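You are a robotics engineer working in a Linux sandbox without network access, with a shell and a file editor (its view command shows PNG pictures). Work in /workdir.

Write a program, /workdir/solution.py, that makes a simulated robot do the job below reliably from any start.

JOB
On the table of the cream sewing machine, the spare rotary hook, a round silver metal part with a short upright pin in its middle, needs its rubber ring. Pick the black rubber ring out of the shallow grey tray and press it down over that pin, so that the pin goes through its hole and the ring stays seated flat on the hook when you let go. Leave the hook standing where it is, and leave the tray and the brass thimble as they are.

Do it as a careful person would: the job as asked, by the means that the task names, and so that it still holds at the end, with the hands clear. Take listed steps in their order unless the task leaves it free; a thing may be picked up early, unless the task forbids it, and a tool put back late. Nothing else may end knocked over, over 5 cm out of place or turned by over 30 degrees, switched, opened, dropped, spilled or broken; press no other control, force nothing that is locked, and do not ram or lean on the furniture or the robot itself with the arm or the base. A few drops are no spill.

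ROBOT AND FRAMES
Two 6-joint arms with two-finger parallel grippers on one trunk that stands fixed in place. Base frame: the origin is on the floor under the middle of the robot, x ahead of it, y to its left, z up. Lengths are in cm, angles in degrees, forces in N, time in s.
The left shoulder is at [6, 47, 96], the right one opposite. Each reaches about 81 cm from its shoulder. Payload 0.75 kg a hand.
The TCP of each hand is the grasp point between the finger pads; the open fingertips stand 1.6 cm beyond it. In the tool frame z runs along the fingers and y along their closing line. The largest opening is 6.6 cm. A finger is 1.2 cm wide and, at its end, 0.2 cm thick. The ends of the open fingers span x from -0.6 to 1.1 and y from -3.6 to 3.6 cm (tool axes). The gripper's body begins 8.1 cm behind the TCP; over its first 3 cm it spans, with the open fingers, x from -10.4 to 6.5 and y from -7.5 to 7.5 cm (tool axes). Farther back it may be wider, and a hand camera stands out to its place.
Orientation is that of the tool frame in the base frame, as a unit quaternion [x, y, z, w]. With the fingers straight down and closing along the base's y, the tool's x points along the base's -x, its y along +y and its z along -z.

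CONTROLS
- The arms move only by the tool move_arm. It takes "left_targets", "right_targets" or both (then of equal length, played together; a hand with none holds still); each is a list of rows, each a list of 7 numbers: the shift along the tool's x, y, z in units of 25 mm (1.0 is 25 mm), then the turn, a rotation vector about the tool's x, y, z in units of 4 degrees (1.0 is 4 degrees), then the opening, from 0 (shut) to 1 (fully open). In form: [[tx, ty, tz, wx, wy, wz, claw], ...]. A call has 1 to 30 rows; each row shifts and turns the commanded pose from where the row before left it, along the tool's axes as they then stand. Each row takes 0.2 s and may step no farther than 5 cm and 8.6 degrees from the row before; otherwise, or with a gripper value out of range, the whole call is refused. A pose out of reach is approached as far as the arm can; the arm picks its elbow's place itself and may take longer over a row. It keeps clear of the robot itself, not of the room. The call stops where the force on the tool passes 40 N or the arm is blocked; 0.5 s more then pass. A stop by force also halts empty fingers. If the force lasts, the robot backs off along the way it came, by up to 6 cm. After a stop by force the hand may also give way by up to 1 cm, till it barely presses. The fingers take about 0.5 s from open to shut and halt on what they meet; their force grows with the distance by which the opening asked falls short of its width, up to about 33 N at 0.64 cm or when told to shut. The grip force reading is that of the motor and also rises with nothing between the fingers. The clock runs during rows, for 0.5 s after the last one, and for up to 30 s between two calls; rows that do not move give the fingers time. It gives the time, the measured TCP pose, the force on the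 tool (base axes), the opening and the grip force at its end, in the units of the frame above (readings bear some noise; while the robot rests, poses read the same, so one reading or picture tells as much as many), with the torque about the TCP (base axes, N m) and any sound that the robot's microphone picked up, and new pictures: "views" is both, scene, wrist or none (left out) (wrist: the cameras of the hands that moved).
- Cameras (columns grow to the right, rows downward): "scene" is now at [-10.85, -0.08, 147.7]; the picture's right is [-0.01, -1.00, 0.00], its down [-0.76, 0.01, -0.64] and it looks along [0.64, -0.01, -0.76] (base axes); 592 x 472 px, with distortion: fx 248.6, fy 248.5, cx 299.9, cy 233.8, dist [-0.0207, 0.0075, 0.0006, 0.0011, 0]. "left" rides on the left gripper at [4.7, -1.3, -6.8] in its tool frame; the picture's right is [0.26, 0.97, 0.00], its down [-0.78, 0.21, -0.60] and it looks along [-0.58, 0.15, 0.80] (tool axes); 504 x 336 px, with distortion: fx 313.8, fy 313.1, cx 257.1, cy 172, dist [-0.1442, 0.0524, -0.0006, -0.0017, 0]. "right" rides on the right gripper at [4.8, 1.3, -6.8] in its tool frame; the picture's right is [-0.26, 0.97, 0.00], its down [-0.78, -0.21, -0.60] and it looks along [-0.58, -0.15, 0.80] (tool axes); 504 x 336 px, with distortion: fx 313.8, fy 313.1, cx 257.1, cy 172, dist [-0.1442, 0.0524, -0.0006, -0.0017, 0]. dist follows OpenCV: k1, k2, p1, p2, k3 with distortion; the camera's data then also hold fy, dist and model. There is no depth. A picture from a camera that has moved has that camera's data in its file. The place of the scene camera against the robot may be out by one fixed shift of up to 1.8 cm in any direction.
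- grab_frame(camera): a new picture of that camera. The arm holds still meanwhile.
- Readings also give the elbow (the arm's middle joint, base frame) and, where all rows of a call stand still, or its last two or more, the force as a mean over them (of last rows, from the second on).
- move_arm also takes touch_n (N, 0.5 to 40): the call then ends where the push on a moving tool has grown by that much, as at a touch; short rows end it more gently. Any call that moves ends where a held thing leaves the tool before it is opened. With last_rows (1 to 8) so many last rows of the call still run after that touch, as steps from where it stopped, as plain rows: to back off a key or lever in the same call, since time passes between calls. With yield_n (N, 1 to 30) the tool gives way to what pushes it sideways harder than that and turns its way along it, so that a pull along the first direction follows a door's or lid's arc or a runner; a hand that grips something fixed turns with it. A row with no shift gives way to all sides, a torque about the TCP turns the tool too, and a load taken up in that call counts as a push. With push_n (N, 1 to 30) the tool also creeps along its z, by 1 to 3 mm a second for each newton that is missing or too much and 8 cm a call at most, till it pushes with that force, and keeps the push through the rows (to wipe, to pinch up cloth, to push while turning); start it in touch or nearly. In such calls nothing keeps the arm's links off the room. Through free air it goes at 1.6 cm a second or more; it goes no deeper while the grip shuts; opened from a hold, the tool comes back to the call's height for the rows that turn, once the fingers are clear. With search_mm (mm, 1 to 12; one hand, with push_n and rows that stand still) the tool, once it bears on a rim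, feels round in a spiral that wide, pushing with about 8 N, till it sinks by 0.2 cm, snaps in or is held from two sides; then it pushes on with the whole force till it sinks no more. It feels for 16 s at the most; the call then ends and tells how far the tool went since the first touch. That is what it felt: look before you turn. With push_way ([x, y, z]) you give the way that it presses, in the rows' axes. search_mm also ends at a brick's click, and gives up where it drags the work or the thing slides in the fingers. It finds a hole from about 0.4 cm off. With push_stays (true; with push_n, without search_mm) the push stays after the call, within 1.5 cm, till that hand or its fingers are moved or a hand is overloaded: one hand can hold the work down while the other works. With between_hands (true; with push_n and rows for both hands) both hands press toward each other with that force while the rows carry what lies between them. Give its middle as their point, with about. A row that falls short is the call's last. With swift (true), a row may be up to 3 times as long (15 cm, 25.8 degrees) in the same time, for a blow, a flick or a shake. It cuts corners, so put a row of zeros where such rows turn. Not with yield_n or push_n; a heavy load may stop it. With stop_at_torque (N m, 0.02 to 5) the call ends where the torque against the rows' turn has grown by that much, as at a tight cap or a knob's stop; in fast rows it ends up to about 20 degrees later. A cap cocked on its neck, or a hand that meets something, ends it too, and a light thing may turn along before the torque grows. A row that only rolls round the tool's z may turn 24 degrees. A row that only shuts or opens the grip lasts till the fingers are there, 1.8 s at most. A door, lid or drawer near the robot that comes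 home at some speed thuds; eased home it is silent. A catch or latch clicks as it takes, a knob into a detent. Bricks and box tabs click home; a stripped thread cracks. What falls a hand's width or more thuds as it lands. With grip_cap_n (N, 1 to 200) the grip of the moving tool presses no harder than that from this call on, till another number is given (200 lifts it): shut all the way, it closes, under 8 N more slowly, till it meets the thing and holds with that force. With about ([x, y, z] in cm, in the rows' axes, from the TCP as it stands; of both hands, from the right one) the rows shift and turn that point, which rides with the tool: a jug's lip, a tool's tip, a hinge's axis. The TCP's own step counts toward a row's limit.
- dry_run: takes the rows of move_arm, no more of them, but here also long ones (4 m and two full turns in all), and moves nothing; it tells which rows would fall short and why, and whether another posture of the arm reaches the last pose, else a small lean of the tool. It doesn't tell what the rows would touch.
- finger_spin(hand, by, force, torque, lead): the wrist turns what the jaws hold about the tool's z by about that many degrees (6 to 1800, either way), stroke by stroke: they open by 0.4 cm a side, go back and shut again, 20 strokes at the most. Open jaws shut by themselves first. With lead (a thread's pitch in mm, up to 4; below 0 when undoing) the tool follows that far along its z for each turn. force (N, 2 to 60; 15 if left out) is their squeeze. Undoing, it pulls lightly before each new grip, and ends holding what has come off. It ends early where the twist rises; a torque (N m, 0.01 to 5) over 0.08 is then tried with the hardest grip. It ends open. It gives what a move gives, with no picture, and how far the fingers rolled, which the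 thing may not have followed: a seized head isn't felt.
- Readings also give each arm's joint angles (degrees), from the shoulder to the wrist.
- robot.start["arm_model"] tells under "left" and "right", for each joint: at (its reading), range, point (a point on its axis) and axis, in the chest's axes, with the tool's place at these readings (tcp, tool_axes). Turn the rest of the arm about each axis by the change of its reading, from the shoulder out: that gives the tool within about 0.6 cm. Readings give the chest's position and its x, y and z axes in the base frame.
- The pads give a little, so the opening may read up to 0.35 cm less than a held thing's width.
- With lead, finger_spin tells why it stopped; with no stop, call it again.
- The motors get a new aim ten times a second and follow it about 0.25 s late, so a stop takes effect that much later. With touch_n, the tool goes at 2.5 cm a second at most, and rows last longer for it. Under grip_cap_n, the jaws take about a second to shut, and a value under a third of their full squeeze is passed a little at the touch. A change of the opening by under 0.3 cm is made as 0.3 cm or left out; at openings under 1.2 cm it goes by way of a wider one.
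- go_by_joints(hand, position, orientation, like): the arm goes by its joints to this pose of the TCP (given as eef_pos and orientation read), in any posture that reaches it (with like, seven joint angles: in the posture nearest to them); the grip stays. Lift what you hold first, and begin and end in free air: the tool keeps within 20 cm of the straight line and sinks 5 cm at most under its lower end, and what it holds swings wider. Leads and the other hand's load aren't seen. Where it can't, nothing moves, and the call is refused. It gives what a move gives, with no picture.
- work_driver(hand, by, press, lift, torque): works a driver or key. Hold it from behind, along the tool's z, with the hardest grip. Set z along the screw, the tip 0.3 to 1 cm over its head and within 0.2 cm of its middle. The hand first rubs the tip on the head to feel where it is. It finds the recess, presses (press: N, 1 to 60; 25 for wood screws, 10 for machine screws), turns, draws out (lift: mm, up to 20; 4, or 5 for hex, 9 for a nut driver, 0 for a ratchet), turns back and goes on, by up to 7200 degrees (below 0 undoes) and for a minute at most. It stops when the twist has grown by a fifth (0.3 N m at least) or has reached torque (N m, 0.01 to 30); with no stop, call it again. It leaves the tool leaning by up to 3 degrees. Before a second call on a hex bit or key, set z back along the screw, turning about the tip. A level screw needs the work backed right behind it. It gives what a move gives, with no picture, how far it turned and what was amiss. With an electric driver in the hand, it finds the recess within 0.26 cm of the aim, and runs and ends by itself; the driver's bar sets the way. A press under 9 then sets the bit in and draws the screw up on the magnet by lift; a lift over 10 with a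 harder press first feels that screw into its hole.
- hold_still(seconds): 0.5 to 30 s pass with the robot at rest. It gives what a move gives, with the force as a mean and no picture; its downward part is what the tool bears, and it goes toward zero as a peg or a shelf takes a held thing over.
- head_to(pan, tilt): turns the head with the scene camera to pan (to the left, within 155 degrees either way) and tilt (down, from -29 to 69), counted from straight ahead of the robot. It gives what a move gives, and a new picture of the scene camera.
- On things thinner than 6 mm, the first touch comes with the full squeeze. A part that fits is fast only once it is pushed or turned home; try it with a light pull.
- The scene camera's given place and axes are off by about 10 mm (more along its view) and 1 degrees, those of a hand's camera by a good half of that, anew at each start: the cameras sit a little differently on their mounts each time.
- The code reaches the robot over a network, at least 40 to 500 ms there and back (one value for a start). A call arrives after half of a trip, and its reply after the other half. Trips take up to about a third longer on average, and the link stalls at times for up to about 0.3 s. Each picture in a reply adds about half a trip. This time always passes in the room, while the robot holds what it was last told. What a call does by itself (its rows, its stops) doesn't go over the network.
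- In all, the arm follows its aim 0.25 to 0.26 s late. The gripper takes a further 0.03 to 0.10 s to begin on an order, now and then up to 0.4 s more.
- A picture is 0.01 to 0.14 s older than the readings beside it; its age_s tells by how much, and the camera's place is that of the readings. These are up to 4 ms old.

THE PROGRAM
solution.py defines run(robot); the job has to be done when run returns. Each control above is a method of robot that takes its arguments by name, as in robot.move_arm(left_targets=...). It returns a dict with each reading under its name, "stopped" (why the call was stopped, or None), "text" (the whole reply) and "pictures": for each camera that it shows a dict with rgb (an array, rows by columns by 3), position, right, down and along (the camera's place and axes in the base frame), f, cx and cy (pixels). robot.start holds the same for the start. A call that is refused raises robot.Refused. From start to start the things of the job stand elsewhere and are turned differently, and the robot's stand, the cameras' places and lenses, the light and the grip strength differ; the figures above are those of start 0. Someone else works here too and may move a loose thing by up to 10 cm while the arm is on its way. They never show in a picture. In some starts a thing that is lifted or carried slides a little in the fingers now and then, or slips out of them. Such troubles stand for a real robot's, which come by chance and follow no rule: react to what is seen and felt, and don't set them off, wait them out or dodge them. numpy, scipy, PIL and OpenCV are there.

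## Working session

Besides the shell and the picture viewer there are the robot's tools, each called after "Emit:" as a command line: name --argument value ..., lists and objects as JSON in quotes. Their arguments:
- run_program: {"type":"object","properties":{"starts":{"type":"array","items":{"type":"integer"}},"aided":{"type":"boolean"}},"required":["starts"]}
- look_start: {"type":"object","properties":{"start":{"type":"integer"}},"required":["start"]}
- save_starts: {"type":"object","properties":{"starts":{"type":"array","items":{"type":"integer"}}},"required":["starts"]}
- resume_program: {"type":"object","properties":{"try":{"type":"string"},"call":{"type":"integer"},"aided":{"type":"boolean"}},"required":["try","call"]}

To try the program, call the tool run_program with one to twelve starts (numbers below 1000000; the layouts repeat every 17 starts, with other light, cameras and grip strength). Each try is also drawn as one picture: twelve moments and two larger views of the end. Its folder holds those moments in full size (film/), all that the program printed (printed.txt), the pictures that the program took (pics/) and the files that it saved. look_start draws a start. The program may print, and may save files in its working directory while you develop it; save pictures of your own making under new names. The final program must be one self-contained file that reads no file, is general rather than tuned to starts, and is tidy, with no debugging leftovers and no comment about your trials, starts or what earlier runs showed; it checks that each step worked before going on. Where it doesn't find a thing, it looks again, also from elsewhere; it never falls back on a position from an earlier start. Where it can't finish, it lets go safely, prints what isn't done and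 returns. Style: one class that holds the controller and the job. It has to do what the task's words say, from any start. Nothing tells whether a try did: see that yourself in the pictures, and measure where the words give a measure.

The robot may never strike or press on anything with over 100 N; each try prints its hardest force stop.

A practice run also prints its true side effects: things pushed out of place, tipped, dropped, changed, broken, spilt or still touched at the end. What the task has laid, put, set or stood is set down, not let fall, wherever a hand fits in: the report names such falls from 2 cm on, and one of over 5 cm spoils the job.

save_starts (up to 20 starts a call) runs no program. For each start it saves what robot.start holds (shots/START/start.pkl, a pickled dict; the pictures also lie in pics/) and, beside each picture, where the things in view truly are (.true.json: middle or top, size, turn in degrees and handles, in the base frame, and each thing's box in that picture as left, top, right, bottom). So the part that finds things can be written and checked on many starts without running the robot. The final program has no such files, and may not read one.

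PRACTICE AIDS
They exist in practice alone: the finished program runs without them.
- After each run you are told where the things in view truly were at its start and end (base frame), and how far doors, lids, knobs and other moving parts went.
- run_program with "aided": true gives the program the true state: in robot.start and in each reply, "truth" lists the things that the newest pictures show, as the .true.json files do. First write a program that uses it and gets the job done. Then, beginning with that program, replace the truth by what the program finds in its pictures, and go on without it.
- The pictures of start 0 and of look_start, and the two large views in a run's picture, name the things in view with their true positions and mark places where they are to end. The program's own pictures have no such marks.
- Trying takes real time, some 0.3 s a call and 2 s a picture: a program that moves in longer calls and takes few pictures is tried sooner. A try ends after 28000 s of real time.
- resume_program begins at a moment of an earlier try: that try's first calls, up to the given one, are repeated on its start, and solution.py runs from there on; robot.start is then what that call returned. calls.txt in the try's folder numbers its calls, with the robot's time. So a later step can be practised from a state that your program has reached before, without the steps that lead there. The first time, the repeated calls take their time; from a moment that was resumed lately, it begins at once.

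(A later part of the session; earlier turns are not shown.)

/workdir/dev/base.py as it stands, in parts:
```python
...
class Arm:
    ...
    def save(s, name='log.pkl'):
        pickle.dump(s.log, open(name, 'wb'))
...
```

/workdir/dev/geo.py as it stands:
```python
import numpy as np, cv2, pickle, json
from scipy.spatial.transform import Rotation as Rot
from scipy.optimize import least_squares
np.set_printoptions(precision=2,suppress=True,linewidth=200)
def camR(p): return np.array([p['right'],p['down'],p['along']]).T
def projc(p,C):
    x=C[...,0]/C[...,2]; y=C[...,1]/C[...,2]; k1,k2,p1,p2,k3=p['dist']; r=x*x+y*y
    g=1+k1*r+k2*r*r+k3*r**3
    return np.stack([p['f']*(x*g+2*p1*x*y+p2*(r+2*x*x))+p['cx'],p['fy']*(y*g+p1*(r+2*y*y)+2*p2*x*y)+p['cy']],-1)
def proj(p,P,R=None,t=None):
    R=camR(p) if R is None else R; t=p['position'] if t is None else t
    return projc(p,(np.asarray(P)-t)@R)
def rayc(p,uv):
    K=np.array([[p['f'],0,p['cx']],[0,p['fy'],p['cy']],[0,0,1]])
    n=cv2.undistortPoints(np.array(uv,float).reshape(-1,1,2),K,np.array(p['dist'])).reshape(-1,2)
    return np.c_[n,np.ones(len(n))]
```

Emit:
run_program --starts '[0,2,3,4,5,6,7,8,9,10,11,12]' --aided true

```text
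start 0: the program ran to its end; ended at 21 s after 16 calls; force stops 0; side effects: none; picture: runs/009_start0/film.png
truly, at the start (base frame, cm): new winder tyre middle [49.0, -7.7, 73.7], turned -90.0 degrees; new rotary hook middle [30.6, -14.9, 74.4], turned -157.0 degrees; new thimble middle [42.0, -23.7, 74.0], turned -90.0 degrees; coverstitch machine foot lifter middle [64.9, -1.3, 92.2], turned to 70.0 degrees (shut 0.0, open 70.0); label tray middle [49.0, -7.7, 73.5], turned 0.0 degrees; coverstitch machine needle bar middle [67.0, -10.0, 88.6], slid to 0.0 (shut 0.0, open 2.4); coverstitch machine presser foot middle [67.0, -8.5, 86.3], slid to 1.2 (shut 0.0, open 1.2); coverstitch machine feed dog middle [67.0, -9.9, 81.6], slid to 0.0 (shut -0.6, open 0.6); coverstitch machine first tension knob middle [76.0, -14.1, 100.5], turned to 90.0 degrees (shut 0.0, open 180.0)
truly, at the end (base frame, cm): new winder tyre middle [49.0, -7.7, 73.7], turned -90.0 degrees; new rotary hook middle [30.6, -14.9, 74.4], turned -157.0 degrees; label tray middle [49.0, -7.7, 73.5], turned 0.0 degrees; new thimble middle [42.0, -23.7, 74.0], turned -90.0 degrees; coverstitch machine presser foot middle [67.0, -8.5, 86.3], slid to 1.2 (shut 0.0, open 1.2); coverstitch machine foot lifter middle [64.9, -1.3, 92.2], turned to 70.0 degrees (shut 0.0, open 70.0); coverstitch machine looper cover middle [79.0, -17.2, 77.2], turned to 0.0 degrees (shut 0.0, open 85.0); coverstitch machine first tension knob middle [76.0, -14.1, 100.5], turned to 90.0 degrees (shut 0.0, open 180.0)
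truly, parts that move: coverstitch machine foot lifter turns from 0 (shut) to 70 (open) degrees: 70 at the start, 70 to 70 on the way, 70 at the end; coverstitch machine needle bar slides from 0 (shut) to 24 (open) mm: 0 at the start, 0 to 0 on the way, 0 at the end; coverstitch machine presser foot slides from 0 (shut) to 12 (open) mm: 12 at the start, 12 to 12 on the way, 12 at the end; coverstitch machine feed dog slides from -6 (shut) to 6 (open) mm: 0 at the start, 0 to 0 on the way, 0 at the end; coverstitch machine first tension knob turns from 0 (shut) to 180 (open) degrees: 90 at the start, 90 to 90 on the way, 90 at the end; coverstitch machine looper cover turns from 0 (shut) to 85 (open) degrees: 0 at the start, 0 to 0 on the way, 0 at the end
hand right lean 7.324266525924862
maxF 24.93471475674025 []

start 2: the program ran to its end; ended at 22 s after 16 calls; force stops 0; side effects: none; picture: runs/009_start2/film.png
truly, at the start (base frame, cm): new winder tyre middle [49.0, 11.4, 73.7], turned -90.0 degrees; new rotary hook middle [39.7, 20.7, 74.4], turned -158.0 degrees; new thimble middle [42.0, -4.6, 74.0], turned -90.0 degrees; label tray middle [49.0, 11.4, 73.5], turned 0.0 degrees; coverstitch machine needle bar middle [67.0, -10.0, 88.6], slid to 0.0 (shut 0.0, open 2.4); coverstitch machine presser foot middle [67.0, -8.5, 86.3], slid to 1.2 (shut 0.0, open 1.2); coverstitch machine feed dog middle [67.0, -9.9, 81.6], slid to 0.0 (shut -0.6, open 0.6); coverstitch machine first tension knob middle [76.0, -14.1, 100.5], turned to 90.0 degrees (shut 0.0, open 180.0)
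truly, at the end (base frame, cm): new winder tyre middle [49.0, 11.4, 73.7], turned -90.0 degrees; new rotary hook middle [39.7, 20.7, 74.4], turned -158.0 degrees; label tray middle [49.0, 11.4, 73.5], turned 0.0 degrees; new thimble middle [42.0, -4.6, 74.0], turned -90.0 degrees; coverstitch machine foot lifter middle [64.9, -1.3, 92.2], turned to 70.0 degrees (shut 0.0, open 70.0); coverstitch machine presser foot middle [67.0, -8.5, 86.3], slid to 1.2 (shut 0.0, open 1.2); coverstitch machine needle bar middle [67.0, -10.0, 88.6], slid to 0.0 (shut 0.0, open 2.4); coverstitch machine looper cover middle [79.0, -17.2, 77.2], turned to 0.0 degrees (shut 0.0, open 85.0); coverstitch machine first tension knob middle [76.0, -14.1, 100.5], turned to 90.0 degrees (shut 0.0, open 180.0)
truly, parts that move: coverstitch machine needle bar slides from 0 (shut) to 24 (open) mm: 0 at the start, 0 to 0 on the way, 0 at the end; coverstitch machine presser foot slides from 0 (shut) to 12 (open) mm: 12 at the start, 12 to 12 on the way, 12 at the end; coverstitch machine feed dog slides from -6 (shut) to 6 (open) mm: 0 at the start, 0 to 0 on the way, 0 at the end; coverstitch machine first tension knob turns from 0 (shut) to 180 (open) degrees: 90 at the start, 90 to 90 on the way, 90 at the end; coverstitch machine looper cover turns from 0 (shut) to 85 (open) degrees: 0 at the start, 0 to 0 on the way, 0 at the end; coverstitch machine foot lifter turns from 0 (shut) to 70 (open) degrees: 70 at the start, 70 to 70 on the way, 70 at the end
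hand left lean 0.8604436976910868
maxF 27.140007369195757 []

start 3: the program ran to its end; ended at 24 s after 16 calls; force stops 0; side effects: none; picture: runs/009_start3/film.png
truly, at the start (base frame, cm): new winder tyre middle [44.0, 3.3, 73.7], turned -90.0 degrees; new rotary hook middle [31.2, 14.8, 74.4], turned -137.0 degrees; coverstitch machine foot lifter middle [59.9, -6.3, 92.2], turned to 70.0 degrees (shut 0.0, open 70.0); new thimble middle [37.0, -12.7, 74.0], turned -90.0 degrees; label tray middle [44.0, 3.3, 73.5], turned 0.0 degrees; coverstitch machine presser foot middle [62.0, -13.5, 86.3], slid to 1.2 (shut 0.0, open 1.2)
truly, at the end (base frame, cm): new winder tyre middle [44.0, 3.3, 73.7], turned -90.0 degrees; new rotary hook middle [31.2, 14.8, 74.4], turned -137.0 degrees; label tray middle [44.0, 3.3, 73.5], turned 0.0 degrees; new thimble middle [37.0, -12.7, 74.0], turned -90.0 degrees; coverstitch machine foot lifter middle [59.9, -6.3, 92.2], turned to 70.0 degrees (shut 0.0, open 70.0); coverstitch machine presser foot middle [62.0, -13.5, 86.3], slid to 1.2 (shut 0.0, open 1.2); coverstitch machine needle bar middle [62.0, -15.0, 88.6], slid to 0.0 (shut 0.0, open 2.4); coverstitch machine looper cover middle [74.0, -22.2, 77.2], turned to 0.0 degrees (shut 0.0, open 85.0); coverstitch machine first tension knob middle [71.0, -19.1, 100.5], turned to 90.0 degrees (shut 0.0, open 180.0)
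truly, parts that move: coverstitch machine foot lifter turns from 0 (shut) to 70 (open) degrees: 70 at the start, 70 to 70 on the way, 70 at the end; coverstitch machine presser foot slides from 0 (shut) to 12 (open) mm: 12 at the start, 12 to 12 on the way, 12 at the end; coverstitch machine feed dog slides from -6 (shut) to 6 (open) mm: 0 at the start, 0 to 0 on the way, 0 at the end; coverstitch machine needle bar slides from 0 (shut) to 24 (open) mm: 0 at the start, 0 to 0 on the way, 0 at the end; coverstitch machine looper cover turns from 0 (shut) to 85 (open) degrees: 0 at the start, 0 to 0 on the way, 0 at the end; coverstitch machine first tension knob turns from 0 (shut) to 180 (open) degrees: 90 at the start, 90 to 90 on the way, 90 at the end
hand left lean 6.4088713538518105
maxF 25.775957790157868 []

start 4: the program ran to its end; ended at 18 s after 16 calls; force stops 0; side effects: none; picture: runs/009_start4/film.png
truly, at the start (base frame, cm): new winder tyre middle [49.0, 5.6, 73.7], turned -90.0 degrees; new rotary hook middle [37.4, 14.9, 74.4], turned -119.0 degrees; new thimble middle [42.0, -10.4, 74.0], turned -90.0 degrees; coverstitch machine foot lifter middle [64.9, -6.3, 92.2], turned to 70.0 degrees (shut 0.0, open 70.0); label tray middle [49.0, 5.6, 73.5], turned 0.0 degrees; coverstitch machine needle bar middle [67.0, -15.0, 88.6], slid to 0.0 (shut 0.0, open 2.4); coverstitch machine presser foot middle [67.0, -13.5, 86.3], slid to 1.2 (shut 0.0, open 1.2)
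truly, at the end (base frame, cm): new winder tyre middle [49.0, 5.6, 73.7], turned -90.0 degrees; new rotary hook middle [37.4, 14.9, 74.4], turned -119.0 degrees; label tray middle [49.0, 5.6, 73.5], turned 0.0 degrees; new thimble middle [42.0, -10.4, 74.0], turned -90.0 degrees; coverstitch machine foot lifter middle [64.9, -6.3, 92.2], turned to 70.0 degrees (shut 0.0, open 70.0); coverstitch machine presser foot middle [67.0, -13.5, 86.3], slid to 1.2 (shut 0.0, open 1.2); coverstitch machine needle bar middle [67.0, -15.0, 88.6], slid to 0.0 (shut 0.0, open 2.4); coverstitch machine looper cover middle [79.0, -22.2, 77.2], turned to 0.0 degrees (shut 0.0, open 85.0); coverstitch machine first tension knob middle [76.0, -19.1, 100.5], turned to 90.0 degrees (shut 0.0, open 180.0)
truly, parts that move: coverstitch machine foot lifter turns from 0 (shut) to 70 (open) degrees: 70 at the start, 70 to 70 on the way, 70 at the end; coverstitch machine needle bar slides from 0 (shut) to 24 (open) mm: 0 at the start, 0 to 0 on the way, 0 at the end; coverstitch machine presser foot slides from 0 (shut) to 12 (open) mm: 12 at the start, 12 to 12 on the way, 12 at the end; coverstitch machine looper cover turns from 0 (shut) to 85 (open) degrees: 0 at the start, 0 to 0 on the way, 0 at the end; coverstitch machine first tension knob turns from 0 (shut) to 180 (open) degrees: 90 at the start, 90 to 90 on the way, 90 at the end
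hand left lean 11.186678046968861
maxF 25.06212281511684 []

start 5: the program ran to its end; ended at 19 s after 16 calls; force stops 0; side effects: none; picture: runs/009_start5/film.png
truly, at the start (base frame, cm): new winder tyre middle [49.0, 9.3, 73.7], turned -90.0 degrees; new rotary hook middle [31.3, -1.1, 74.4], turned 51.0 degrees; new thimble middle [42.0, -6.7, 74.0], turned -90.0 degrees; coverstitch machine foot lifter middle [64.9, -6.3, 92.2], turned to 70.0 degrees (shut 0.0, open 70.0); label tray middle [49.0, 9.3, 73.5], turned 0.0 degrees; coverstitch machine needle bar middle [67.0, -15.0, 88.6], slid to 0.0 (shut 0.0, open 2.4); coverstitch machine presser foot middle [67.0, -13.5, 86.3], slid to 1.2 (shut 0.0, open 1.2); coverstitch machine feed dog middle [67.0, -14.9, 81.6], slid to 0.0 (shut -0.6, open 0.6); coverstitch machine first tension knob middle [76.0, -19.1, 100.5], turned to 90.0 degrees (shut 0.0, open 180.0)
truly, at the end (base frame, cm): new winder tyre middle [49.0, 9.3, 73.7], turned -90.0 degrees; new rotary hook middle [31.3, -1.1, 74.4], turned 51.0 degrees; label tray middle [49.0, 9.3, 73.5], turned 0.0 degrees; new thimble middle [42.0, -6.7, 74.0], turned -90.0 degrees; coverstitch machine foot lifter middle [64.9, -6.3, 92.2], turned to 70.0 degrees (shut 0.0, open 70.0); coverstitch machine presser foot middle [67.0, -13.5, 86.3], slid to 1.2 (shut 0.0, open 1.2); coverstitch machine needle bar middle [67.0, -15.0, 88.6], slid to 0.0 (shut 0.0, open 2.4); coverstitch machine looper cover middle [79.0, -22.2, 77.2], turned to 0.0 degrees (shut 0.0, open 85.0)
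truly, parts that move: coverstitch machine foot lifter turns from 0 (shut) to 70 (open) degrees: 70 at the start, 70 to 70 on the way, 70 at the end; coverstitch machine needle bar slides from 0 (shut) to 24 (open) mm: 0 at the start, 0 to 0 on the way, 0 at the end; coverstitch machine presser foot slides from 0 (shut) to 12 (open) mm: 12 at the start, 12 to 12 on the way, 12 at the end; coverstitch machine feed dog slides from -6 (shut) to 6 (open) mm: 0 at the start, 0 to 0 on the way, 0 at the end; coverstitch machine first tension knob turns from 0 (shut) to 180 (open) degrees: 90 at the start, 90 to 90 on the way, 90 at the end; coverstitch machine looper cover turns from 0 (shut) to 85 (open) degrees: 0 at the start, 0 to 0 on the way, 0 at the end
hand left lean 4.4780035613041465
maxF 25.81627393718931 []

start 6: the program ran to its end; ended at 18 s after 16 calls; force stops 0; side effects: none; picture: runs/009_start6/film.png
truly, at the start (base frame, cm): new winder tyre middle [46.8, 0.0, 73.7], turned -90.0 degrees; new rotary hook middle [36.7, 4.3, 74.4], turned -95.0 degrees; new thimble middle [39.8, -16.0, 74.0], turned -90.0 degrees; label tray middle [46.8, 0.0, 73.5], turned 0.0 degrees; coverstitch machine foot lifter middle [69.9, -1.3, 92.2], turned to 70.0 degrees (shut 0.0, open 70.0); coverstitch machine needle bar middle [72.0, -10.0, 88.6], slid to 0.0 (shut 0.0, open 2.4); coverstitch machine presser foot middle [72.0, -8.5, 86.3], slid to 1.2 (shut 0.0, open 1.2)
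truly, at the end (base frame, cm): new winder tyre middle [46.8, 0.0, 73.7], turned -90.0 degrees; new rotary hook middle [36.7, 4.3, 74.4], turned -95.0 degrees; label tray middle [46.8, 0.0, 73.5], turned 0.0 degrees; new thimble middle [39.8, -16.0, 74.0], turned -90.0 degrees; coverstitch machine foot lifter middle [69.9, -1.3, 92.2], turned to 70.0 degrees (shut 0.0, open 70.0); coverstitch machine presser foot middle [72.0, -8.5, 86.3], slid to 1.2 (shut 0.0, open 1.2); coverstitch machine needle bar middle [72.0, -10.0, 88.6], slid to 0.0 (shut 0.0, open 2.4); coverstitch machine looper cover middle [84.0, -17.2, 77.2], turned to 0.0 degrees (shut 0.0, open 85.0); coverstitch machine first tension knob middle [81.0, -14.1, 100.5], turned to 90.0 degrees (shut 0.0, open 180.0)
truly, parts that move: coverstitch machine foot lifter turns from 0 (shut) to 70 (open) degrees: 70 at the start, 70 to 70 on the way, 70 at the end; coverstitch machine needle bar slides from 0 (shut) to 24 (open) mm: 0 at the start, 0 to 0 on the way, 0 at the end; coverstitch machine presser foot slides from 0 (shut) to 12 (open) mm: 12 at the start, 12 to 12 on the way, 12 at the end; coverstitch machine feed dog slides from -6 (shut) to 6 (open) mm: 0 at the start, 0 to 0 on the way, 0 at the end; coverstitch machine looper cover turns from 0 (shut) to 85 (open) degrees: 0 at the start, 0 to 0 on the way, 0 at the end; coverstitch machine first tension knob turns from 0 (shut) to 180 (open) degrees: 90 at the start, 90 to 90 on the way, 90 at the end
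hand left lean 18.178051338638596
maxF 26.868010719068874 []

start 7: the program ran to its end; ended at 19 s after 16 calls; force stops 0; side effects: none; picture: runs/009_start7/film.png
truly, at the start (base frame, cm): new winder tyre middle [49.0, 20.8, 73.7], turned -90.0 degrees; new rotary hook middle [33.7, 19.7, 74.4], turned 155.0 degrees; new thimble middle [42.0, 4.8, 74.0], turned -90.0 degrees; label tray middle [49.0, 20.8, 73.5], turned 0.0 degrees
truly, at the end (base frame, cm): new winder tyre middle [49.0, 20.8, 73.7], turned -90.0 degrees; new rotary hook middle [33.7, 19.7, 74.4], turned 155.0 degrees; label tray middle [49.0, 20.8, 73.5], turned 0.0 degrees; new thimble middle [42.0, 4.8, 74.0], turned -90.0 degrees; coverstitch machine foot lifter middle [64.9, 3.7, 92.2], turned to 70.0 degrees (shut 0.0, open 70.0); coverstitch machine presser foot middle [67.0, -3.5, 86.3], slid to 1.2 (shut 0.0, open 1.2); coverstitch machine needle bar middle [67.0, -5.0, 88.6], slid to 0.0 (shut 0.0, open 2.4); coverstitch machine looper cover middle [79.0, -12.2, 77.2], turned to 0.0 degrees (shut 0.0, open 85.0)
truly, parts that move: coverstitch machine presser foot slides from 0 (shut) to 12 (open) mm: 12 at the start, 12 to 12 on the way, 12 at the end; coverstitch machine looper cover turns from 0 (shut) to 85 (open) degrees: 0 at the start, 0 to 0 on the way, 0 at the end; coverstitch machine foot lifter turns from 0 (shut) to 70 (open) degrees: 70 at the start, 70 to 70 on the way, 70 at the end; coverstitch machine needle bar slides from 0 (shut) to 24 (open) mm: 0 at the start, 0 to 0 on the way, 0 at the end
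hand left lean 0.0
maxF 20.84346420343797 []

start 8: the program ran to its end; ended at 17 s after 16 calls; force stops 0; side effects: none; picture: runs/009_start8/film.png
truly, at the start (base frame, cm): new winder tyre middle [49.0, 4.8, 73.7], turned -90.0 degrees; new rotary hook middle [37.9, 15.5, 74.4], turned 124.0 degrees; new thimble middle [42.0, -11.2, 74.0], turned -90.0 degrees; coverstitch machine foot lifter middle [64.9, -6.3, 92.2], turned to 70.0 degrees (shut 0.0, open 70.0); label tray middle [49.0, 4.8, 73.5], turned 0.0 degrees; coverstitch machine needle bar middle [67.0, -15.0, 88.6], slid to 0.0 (shut 0.0, open 2.4); coverstitch machine presser foot middle [67.0, -13.5, 86.3], slid to 1.2 (shut 0.0, open 1.2); coverstitch machine feed dog middle [67.0, -14.9, 81.6], slid to 0.0 (shut -0.6, open 0.6); coverstitch machine first tension knob middle [76.0, -19.1, 100.5], turned to 90.0 degrees (shut 0.0, open 180.0)
truly, at the end (base frame, cm): new winder tyre middle [49.0, 4.8, 73.7], turned -90.0 degrees; new rotary hook middle [37.9, 15.5, 74.4], turned 124.0 degrees; label tray middle [49.0, 4.8, 73.5], turned 0.0 degrees; new thimble middle [42.0, -11.2, 74.0], turned -90.0 degrees; coverstitch machine foot lifter middle [64.9, -6.3, 92.2], turned to 70.0 degrees (shut 0.0, open 70.0); coverstitch machine presser foot middle [67.0, -13.5, 86.3], slid to 1.2 (shut 0.0, open 1.2); coverstitch machine needle bar middle [67.0, -15.0, 88.6], slid to 0.0 (shut 0.0, open 2.4); coverstitch machine looper cover middle [79.0, -22.2, 77.2], turned to 0.0 degrees (shut 0.0, open 85.0); coverstitch machine first tension knob middle [76.0, -19.1, 100.5], turned to 90.0 degrees (shut 0.0, open 180.0)
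truly, parts that move: coverstitch machine foot lifter turns from 0 (shut) to 70 (open) degrees: 70 at the start, 70 to 70 on the way, 70 at the end; coverstitch machine needle bar slides from 0 (shut) to 24 (open) mm: 0 at the start, 0 to 0 on the way, 0 at the end; coverstitch machine presser foot slides from 0 (shut) to 12 (open) mm: 12 at the start, 12 to 12 on the way, 12 at the end; coverstitch machine feed dog slides from -6 (shut) to 6 (open) mm: 0 at the start, 0 to 0 on the way, 0 at the end; coverstitch machine first tension knob turns from 0 (shut) to 180 (open) degrees: 90 at the start, 90 to 90 on the way, 90 at the end; coverstitch machine looper cover turns from 0 (shut) to 85 (open) degrees: 0 at the start, 0 to 0 on the way, 0 at the end
hand left lean 12.698573790879642
maxF 26.622359023948274 []

start 9: the program ran to its end; ended at 18 s after 16 calls; force stops 0; side effects: none; picture: runs/009_start9/film.png
truly, at the start (base frame, cm): new winder tyre middle [49.2, 0.0, 73.7], turned -90.0 degrees; new rotary hook middle [39.6, 11.3, 74.4], turned -172.0 degrees; new thimble middle [42.2, -16.0, 74.0], turned -90.0 degrees; label tray middle [49.2, 0.0, 73.5], turned 0.0 degrees; coverstitch machine foot lifter middle [69.9, -1.3, 92.2], turned to 70.0 degrees (shut 0.0, open 70.0); coverstitch machine needle bar middle [72.0, -10.0, 88.6], slid to 0.0 (shut 0.0, open 2.4); coverstitch machine presser foot middle [72.0, -8.5, 86.3], slid to 1.2 (shut 0.0, open 1.2)
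truly, at the end (base frame, cm): new winder tyre middle [49.2, 0.0, 73.7], turned -90.0 degrees; new rotary hook middle [39.6, 11.3, 74.4], turned -172.0 degrees; label tray middle [49.2, 0.0, 73.5], turned 0.0 degrees; new thimble middle [42.2, -16.0, 74.0], turned -90.0 degrees; coverstitch machine foot lifter middle [69.9, -1.3, 92.2], turned to 70.0 degrees (shut 0.0, open 70.0); coverstitch machine presser foot middle [72.0, -8.5, 86.3], slid to 1.2 (shut 0.0, open 1.2); coverstitch machine needle bar middle [72.0, -10.0, 88.6], slid to 0.0 (shut 0.0, open 2.4); coverstitch machine looper cover middle [84.0, -17.2, 77.2], turned to 0.0 degrees (shut 0.0, open 85.0); coverstitch machine first tension knob middle [81.0, -14.1, 100.5], turned to 90.0 degrees (shut 0.0, open 180.0)
truly, parts that move: coverstitch machine foot lifter turns from 0 (shut) to 70 (open) degrees: 70 at the start, 70 to 70 on the way, 70 at the end; coverstitch machine needle bar slides from 0 (shut) to 24 (open) mm: 0 at the start, 0 to 0 on the way, 0 at the end; coverstitch machine presser foot slides from 0 (shut) to 12 (open) mm: 12 at the start, 12 to 12 on the way, 12 at the end; coverstitch machine feed dog slides from -6 (shut) to 6 (open) mm: 0 at the start, 0 to 0 on the way, 0 at the end; coverstitch machine looper cover turns from 0 (shut) to 85 (open) degrees: 0 at the start, 0 to 0 on the way, 0 at the end; coverstitch machine first tension knob turns from 0 (shut) to 180 (open) degrees: 90 at the start, 90 to 90 on the way, 90 at the end
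hand left lean 22.7058541319111
maxF 25.489213404889526 []

start 10: the program ran to its end; ended at 19 s after 16 calls; force stops 0; side effects: none; picture: runs/009_start10/film.png
truly, at the start (base frame, cm): new winder tyre middle [54.0, -7.4, 73.7], turned -90.0 degrees; new rotary hook middle [36.1, 0.2, 74.4], turned -141.0 degrees; new thimble middle [47.0, -23.4, 74.0], turned -90.0 degrees; label tray middle [54.0, -7.4, 73.5], turned 0.0 degrees; coverstitch machine needle bar middle [72.0, -10.0, 88.6], slid to 0.0 (shut 0.0, open 2.4); coverstitch machine presser foot middle [72.0, -8.5, 86.3], slid to 1.2 (shut 0.0, open 1.2); coverstitch machine feed dog middle [72.0, -9.9, 81.6], slid to 0.0 (shut -0.6, open 0.6); coverstitch machine foot lifter middle [69.9, -1.3, 92.2], turned to 70.0 degrees (shut 0.0, open 70.0); coverstitch machine first tension knob middle [81.0, -14.1, 100.5], turned to 90.0 degrees (shut 0.0, open 180.0)
truly, at the end (base frame, cm): new winder tyre middle [54.0, -7.4, 73.7], turned -90.0 degrees; new rotary hook middle [36.1, 0.2, 74.4], turned -141.0 degrees; label tray middle [54.0, -7.4, 73.5], turned 0.0 degrees; new thimble middle [47.0, -23.4, 74.0], turned -90.0 degrees; coverstitch machine presser foot middle [72.0, -8.5, 86.3], slid to 1.2 (shut 0.0, open 1.2); coverstitch machine foot lifter middle [69.9, -1.3, 92.2], turned to 70.0 degrees (shut 0.0, open 70.0); coverstitch machine looper cover middle [84.0, -17.2, 77.2], turned to 0.0 degrees (shut 0.0, open 85.0); coverstitch machine first tension knob middle [81.0, -14.1, 100.5], turned to 90.0 degrees (shut 0.0, open 180.0)
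truly, parts that move: coverstitch machine needle bar slides from 0 (shut) to 24 (open) mm: 0 at the start, 0 to 0 on the way, 0 at the end; coverstitch machine presser foot slides from 0 (shut) to 12 (open) mm: 12 at the start, 12 to 12 on the way, 12 at the end; coverstitch machine feed dog slides from -6 (shut) to 6 (open) mm: 0 at the start, 0 to 0 on the way, 0 at the end; coverstitch machine foot lifter turns from 0 (shut) to 70 (open) degrees: 70 at the start, 70 to 70 on the way, 70 at the end; coverstitch machine first tension knob turns from 0 (shut) to 180 (open) degrees: 90 at the start, 90 to 90 on the way, 90 at the end; coverstitch machine looper cover turns from 0 (shut) to 85 (open) degrees: 0 at the start, 0 to 0 on the way, 0 at the end
hand right lean 18.144856108391544
maxF 24.32467882624558 []

start 11: the program ran to its end; ended at 21 s after 16 calls; force stops 0; side effects: none; picture: runs/009_start11/film.png
truly, at the start (base frame, cm): new winder tyre middle [50.9, 5.0, 73.7], turned -90.0 degrees; new rotary hook middle [42.5, 2.7, 74.4], turned -159.0 degrees; label tray middle [50.9, 5.0, 73.5], turned 0.0 degrees; coverstitch machine foot lifter middle [69.9, 3.7, 92.2], turned to 70.0 degrees (shut 0.0, open 70.0); new thimble middle [43.9, -11.0, 74.0], turned -90.0 degrees; coverstitch machine presser foot middle [72.0, -3.5, 86.3], slid to 1.2 (shut 0.0, open 1.2); coverstitch machine needle bar middle [72.0, -5.0, 88.6], slid to 0.0 (shut 0.0, open 2.4)
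truly, at the end (base frame, cm): new winder tyre middle [50.9, 5.0, 73.7], turned -90.0 degrees; new rotary hook middle [42.5, 2.7, 74.4], turned -159.0 degrees; label tray middle [50.9, 5.0, 73.5], turned 0.0 degrees; new thimble middle [43.9, -11.0, 74.0], turned -90.0 degrees; coverstitch machine foot lifter middle [69.9, 3.7, 92.2], turned to 70.0 degrees (shut 0.0, open 70.0); coverstitch machine presser foot middle [72.0, -3.5, 86.3], slid to 1.2 (shut 0.0, open 1.2); coverstitch machine needle bar middle [72.0, -5.0, 88.6], slid to 0.0 (shut 0.0, open 2.4); coverstitch machine looper cover middle [84.0, -12.2, 77.2], turned to 0.0 degrees (shut 0.0, open 85.0); coverstitch machine first tension knob middle [81.0, -9.1, 100.5], turned to 90.0 degrees (shut 0.0, open 180.0); coverstitch machine second tension knob middle [86.0, -9.1, 100.2], turned to 90.0 degrees (shut 0.0, open 180.0)
truly, parts that move: coverstitch machine foot lifter turns from 0 (shut) to 70 (open) degrees: 70 at the start, 70 to 70 on the way, 70 at the end; coverstitch machine presser foot slides from 0 (shut) to 12 (open) mm: 12 at the start, 12 to 12 on the way, 12 at the end; coverstitch machine needle bar slides from 0 (shut) to 24 (open) mm: 0 at the start, 0 to 0 on the way, 0 at the end; coverstitch machine first tension knob turns from 0 (shut) to 180 (open) degrees: 90 at the start, 90 to 90 on the way, 90 at the end; coverstitch machine looper cover turns from 0 (shut) to 85 (open) degrees: 0 at the start, 0 to 0 on the way, 0 at the end; coverstitch machine feed dog slides from -6 (shut) to 6 (open) mm: 0 at the start, 0 to 0 on the way, 0 at the end; coverstitch machine second tension knob turns from 0 (shut) to 180 (open) degrees: 90 at the start, 90 to 90 on the way, 90 at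 the end
hand left lean 16.077332954063287
maxF 27.621368539592673 []

start 12: the program ran to its end; ended at 18 s after 16 calls; force stops 0; side effects: none; picture: runs/009_start12/film.png
truly, at the start (base frame, cm): new winder tyre middle [53.0, -5.0, 73.7], turned -90.0 degrees; new rotary hook middle [31.5, -2.9, 74.4], turned -100.0 degrees; new thimble middle [46.0, -21.0, 74.0], turned -90.0 degrees; coverstitch machine needle bar middle [67.0, -15.0, 88.6], slid to 0.0 (shut 0.0, open 2.4); coverstitch machine presser foot middle [67.0, -13.5, 86.3], slid to 1.2 (shut 0.0, open 1.2); coverstitch machine foot lifter middle [64.9, -6.3, 92.2], turned to 70.0 degrees (shut 0.0, open 70.0); coverstitch machine feed dog middle [67.0, -14.9, 81.6], slid to 0.0 (shut -0.6, open 0.6); coverstitch machine first tension knob middle [76.0, -19.1, 100.5], turned to 90.0 degrees (shut 0.0, open 180.0); label tray middle [53.0, -5.0, 73.5], turned 0.0 degrees; coverstitch machine looper cover middle [79.0, -22.2, 77.2], turned to 0.0 degrees (shut 0.0, open 85.0)
truly, at the end (base frame, cm): new winder tyre middle [53.0, -5.0, 73.7], turned -90.0 degrees; new rotary hook middle [31.5, -2.9, 74.4], turned -100.0 degrees; label tray middle [53.0, -5.0, 73.5], turned 0.0 degrees; new thimble middle [46.0, -21.0, 74.0], turned -90.0 degrees; coverstitch machine presser foot middle [67.0, -13.5, 86.3], slid to 1.2 (shut 0.0, open 1.2); coverstitch machine foot lifter middle [64.9, -6.3, 92.2], turned to 70.0 degrees (shut 0.0, open 70.0); coverstitch machine looper cover middle [79.0, -22.2, 77.2], turned to 0.0 degrees (shut 0.0, open 85.0); coverstitch machine first tension knob middle [76.0, -19.1, 100.5], turned to 90.0 degrees (shut 0.0, open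 180.0)
truly, parts that move: coverstitch machine needle bar slides from 0 (shut) to 24 (open) mm: 0 at the start, 0 to 0 on the way, 0 at the end; coverstitch machine presser foot slides from 0 (shut) to 12 (open) mm: 12 at the start, 12 to 12 on the way, 12 at the end; coverstitch machine foot lifter turns from 0 (shut) to 70 (open) degrees: 70 at the start, 70 to 70 on the way, 70 at the end; coverstitch machine feed dog slides from -6 (shut) to 6 (open) mm: 0 at the start, 0 to 0 on the way, 0 at the end; coverstitch machine first tension knob turns from 0 (shut) to 180 (open) degrees: 90 at the start, 90 to 90 on the way, 90 at the end; coverstitch machine looper cover turns from 0 (shut) to 85 (open) degrees: 0 at the start, 0 to 0 on the way, 0 at the end
hand right lean 20.407306914918966
maxF 29.694780686174465 []
```

```bash
cd /workdir; cat > dev/crops.py <<'E'
import sys; sys.path.insert(0,'/workdir/dev')
from geo import *
from PIL import Image, ImageDraw
cols=int(sys.argv[1]); S=int(sys.argv[2]); g=float(sys.argv[3]); key=sys.argv[4]; tags=sys.argv[5].split(','); ims=[]
for d in sys.argv[6:]:
    for tag,h,r,T in pickle.load(open(d+'/log.pkl','rb')):
        if tag in tags and h in r['pictures']:
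            p=r['pictures'][h]; c=np.array(T[key]['centre']); u=proj(p,c); rad=313*2.9/np.linalg.norm(c-p['position'])+8
            i=Image.fromarray(((p['rgb']/255.)**g*255).astype('uint8')).crop(tuple(np.r_[u-rad,u+rad].astype(int))).resize((S,S),Image.BICUBIC)
            ImageDraw.Draw(i).text((3,3),f'{d[5:]} {tag}',fill=(255,0,0)); ims.append(i)
W=Image.new('RGB',(S*cols,S*((len(ims)+cols-1)//cols)))
for k,i in enumerate(ims): W.paste(i,(S*(k%cols),S*(k//cols)))
W.save('/tmp/a.png')
E
python3 dev/crops.py 6 310 1 hook hookfar,hooknear runs/009_*
```

```text
(no output)
```

View /tmp/a.png

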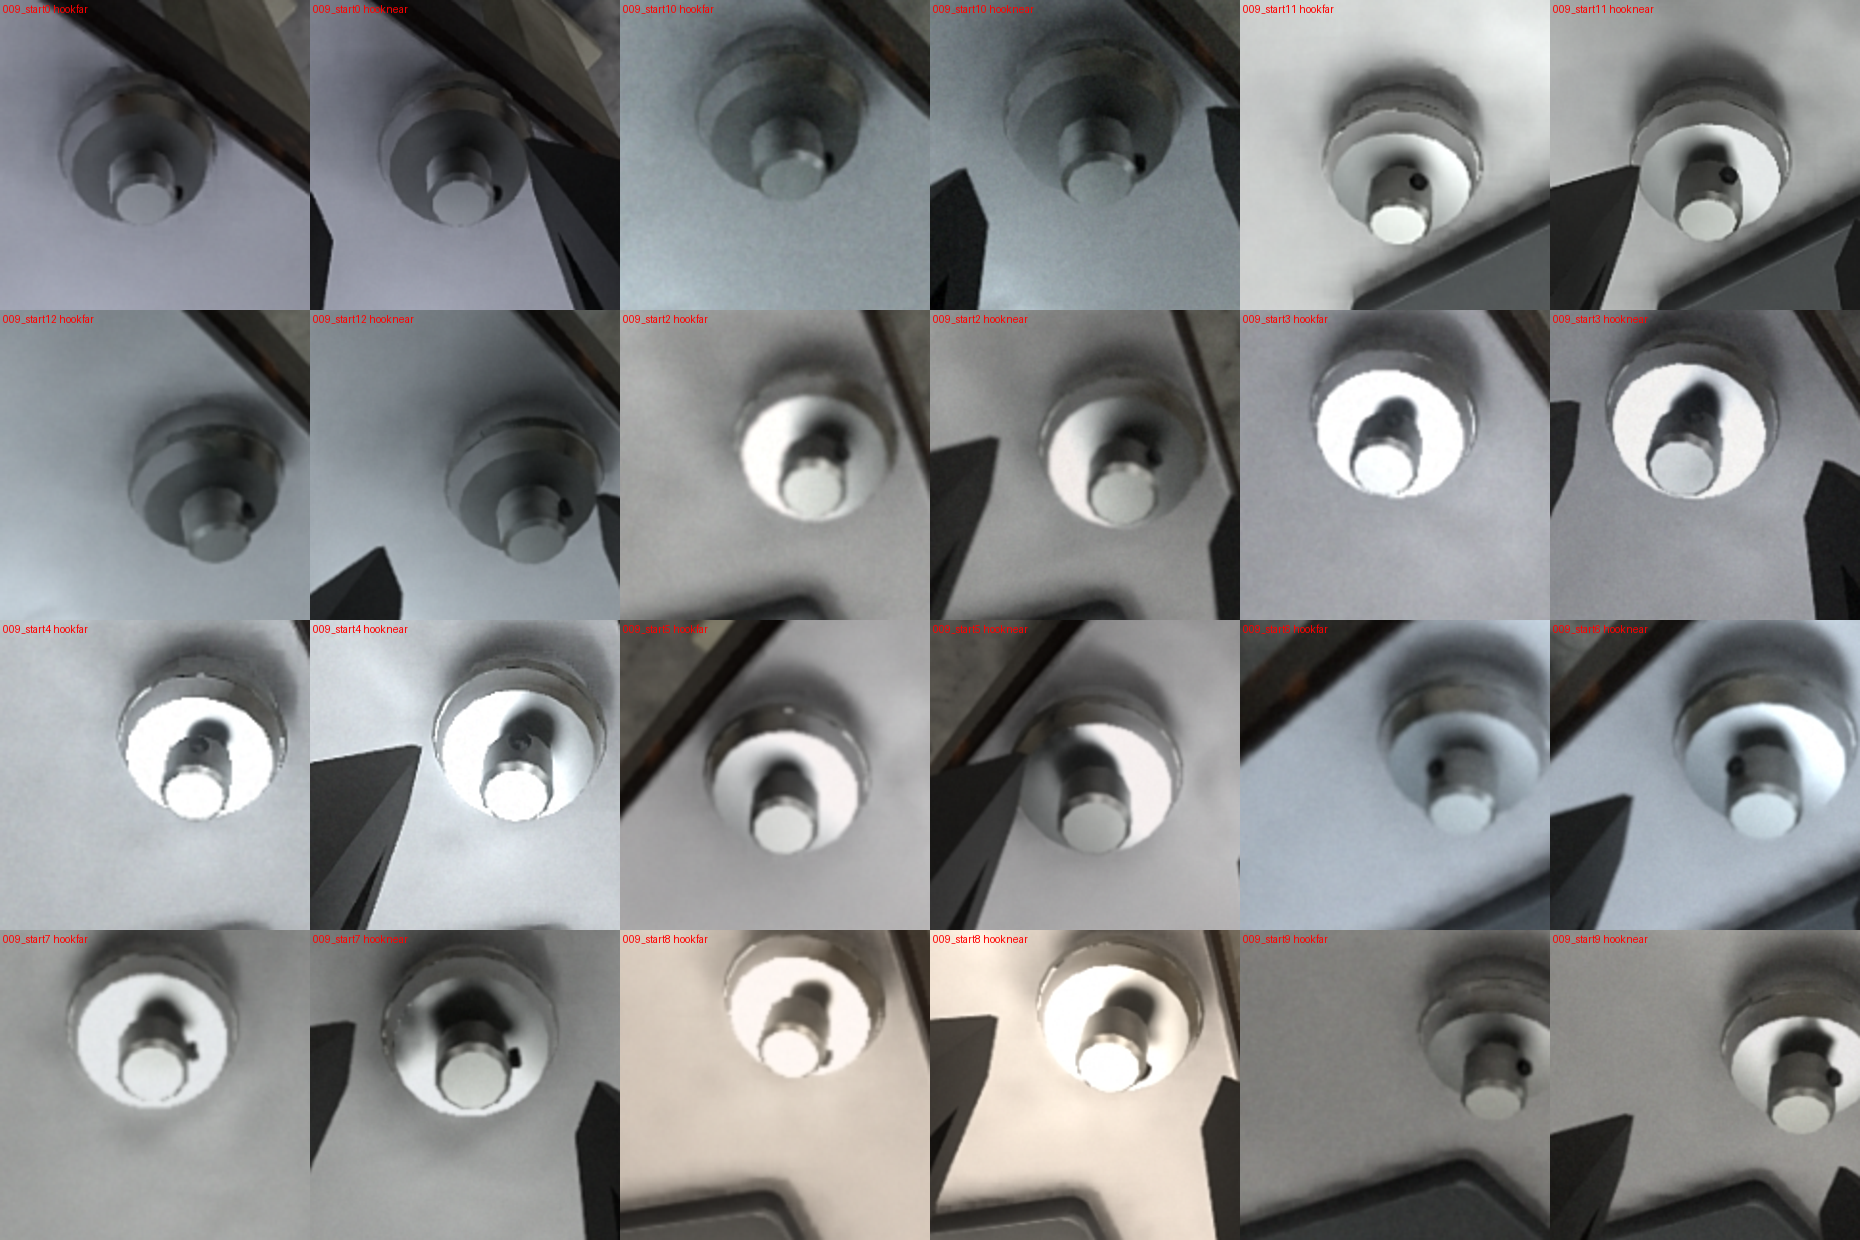

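```bash
cd /workdir && python3 - <<'E'
import pickle,numpy as np,cv2
def get(d,t):
    for tag,h,r,T in pickle.load(open(f'runs/{d}/log.pkl','rb')):
        if tag==t and h in r['pictures']: return r['pictures'][h]['rgb']
def c(im,x,y,r,lo,hi):
    g=im.astype('float32').mean(2)[y-r:y+r,x-r:x+r]; g=cv2.resize(g,(600,600),interpolation=cv2.INTER_CUBIC)
    return np.clip((g-lo)/(hi-lo)*255,0,255).astype('uint8')
a=np.mean([cv2.imread(f'runs/005_start0/pics/0{k}_right.png') for k in (37,41,43)],0)
cv2.imwrite('/tmp/a.png',np.hstack([c(a,245,135,60,10,50),c(get('008_start13','ringdown'),330,120,75,10,70),c(get('008_start13','grip'),325,120,75,10,70)]))
E
```

```text
(no output)
```

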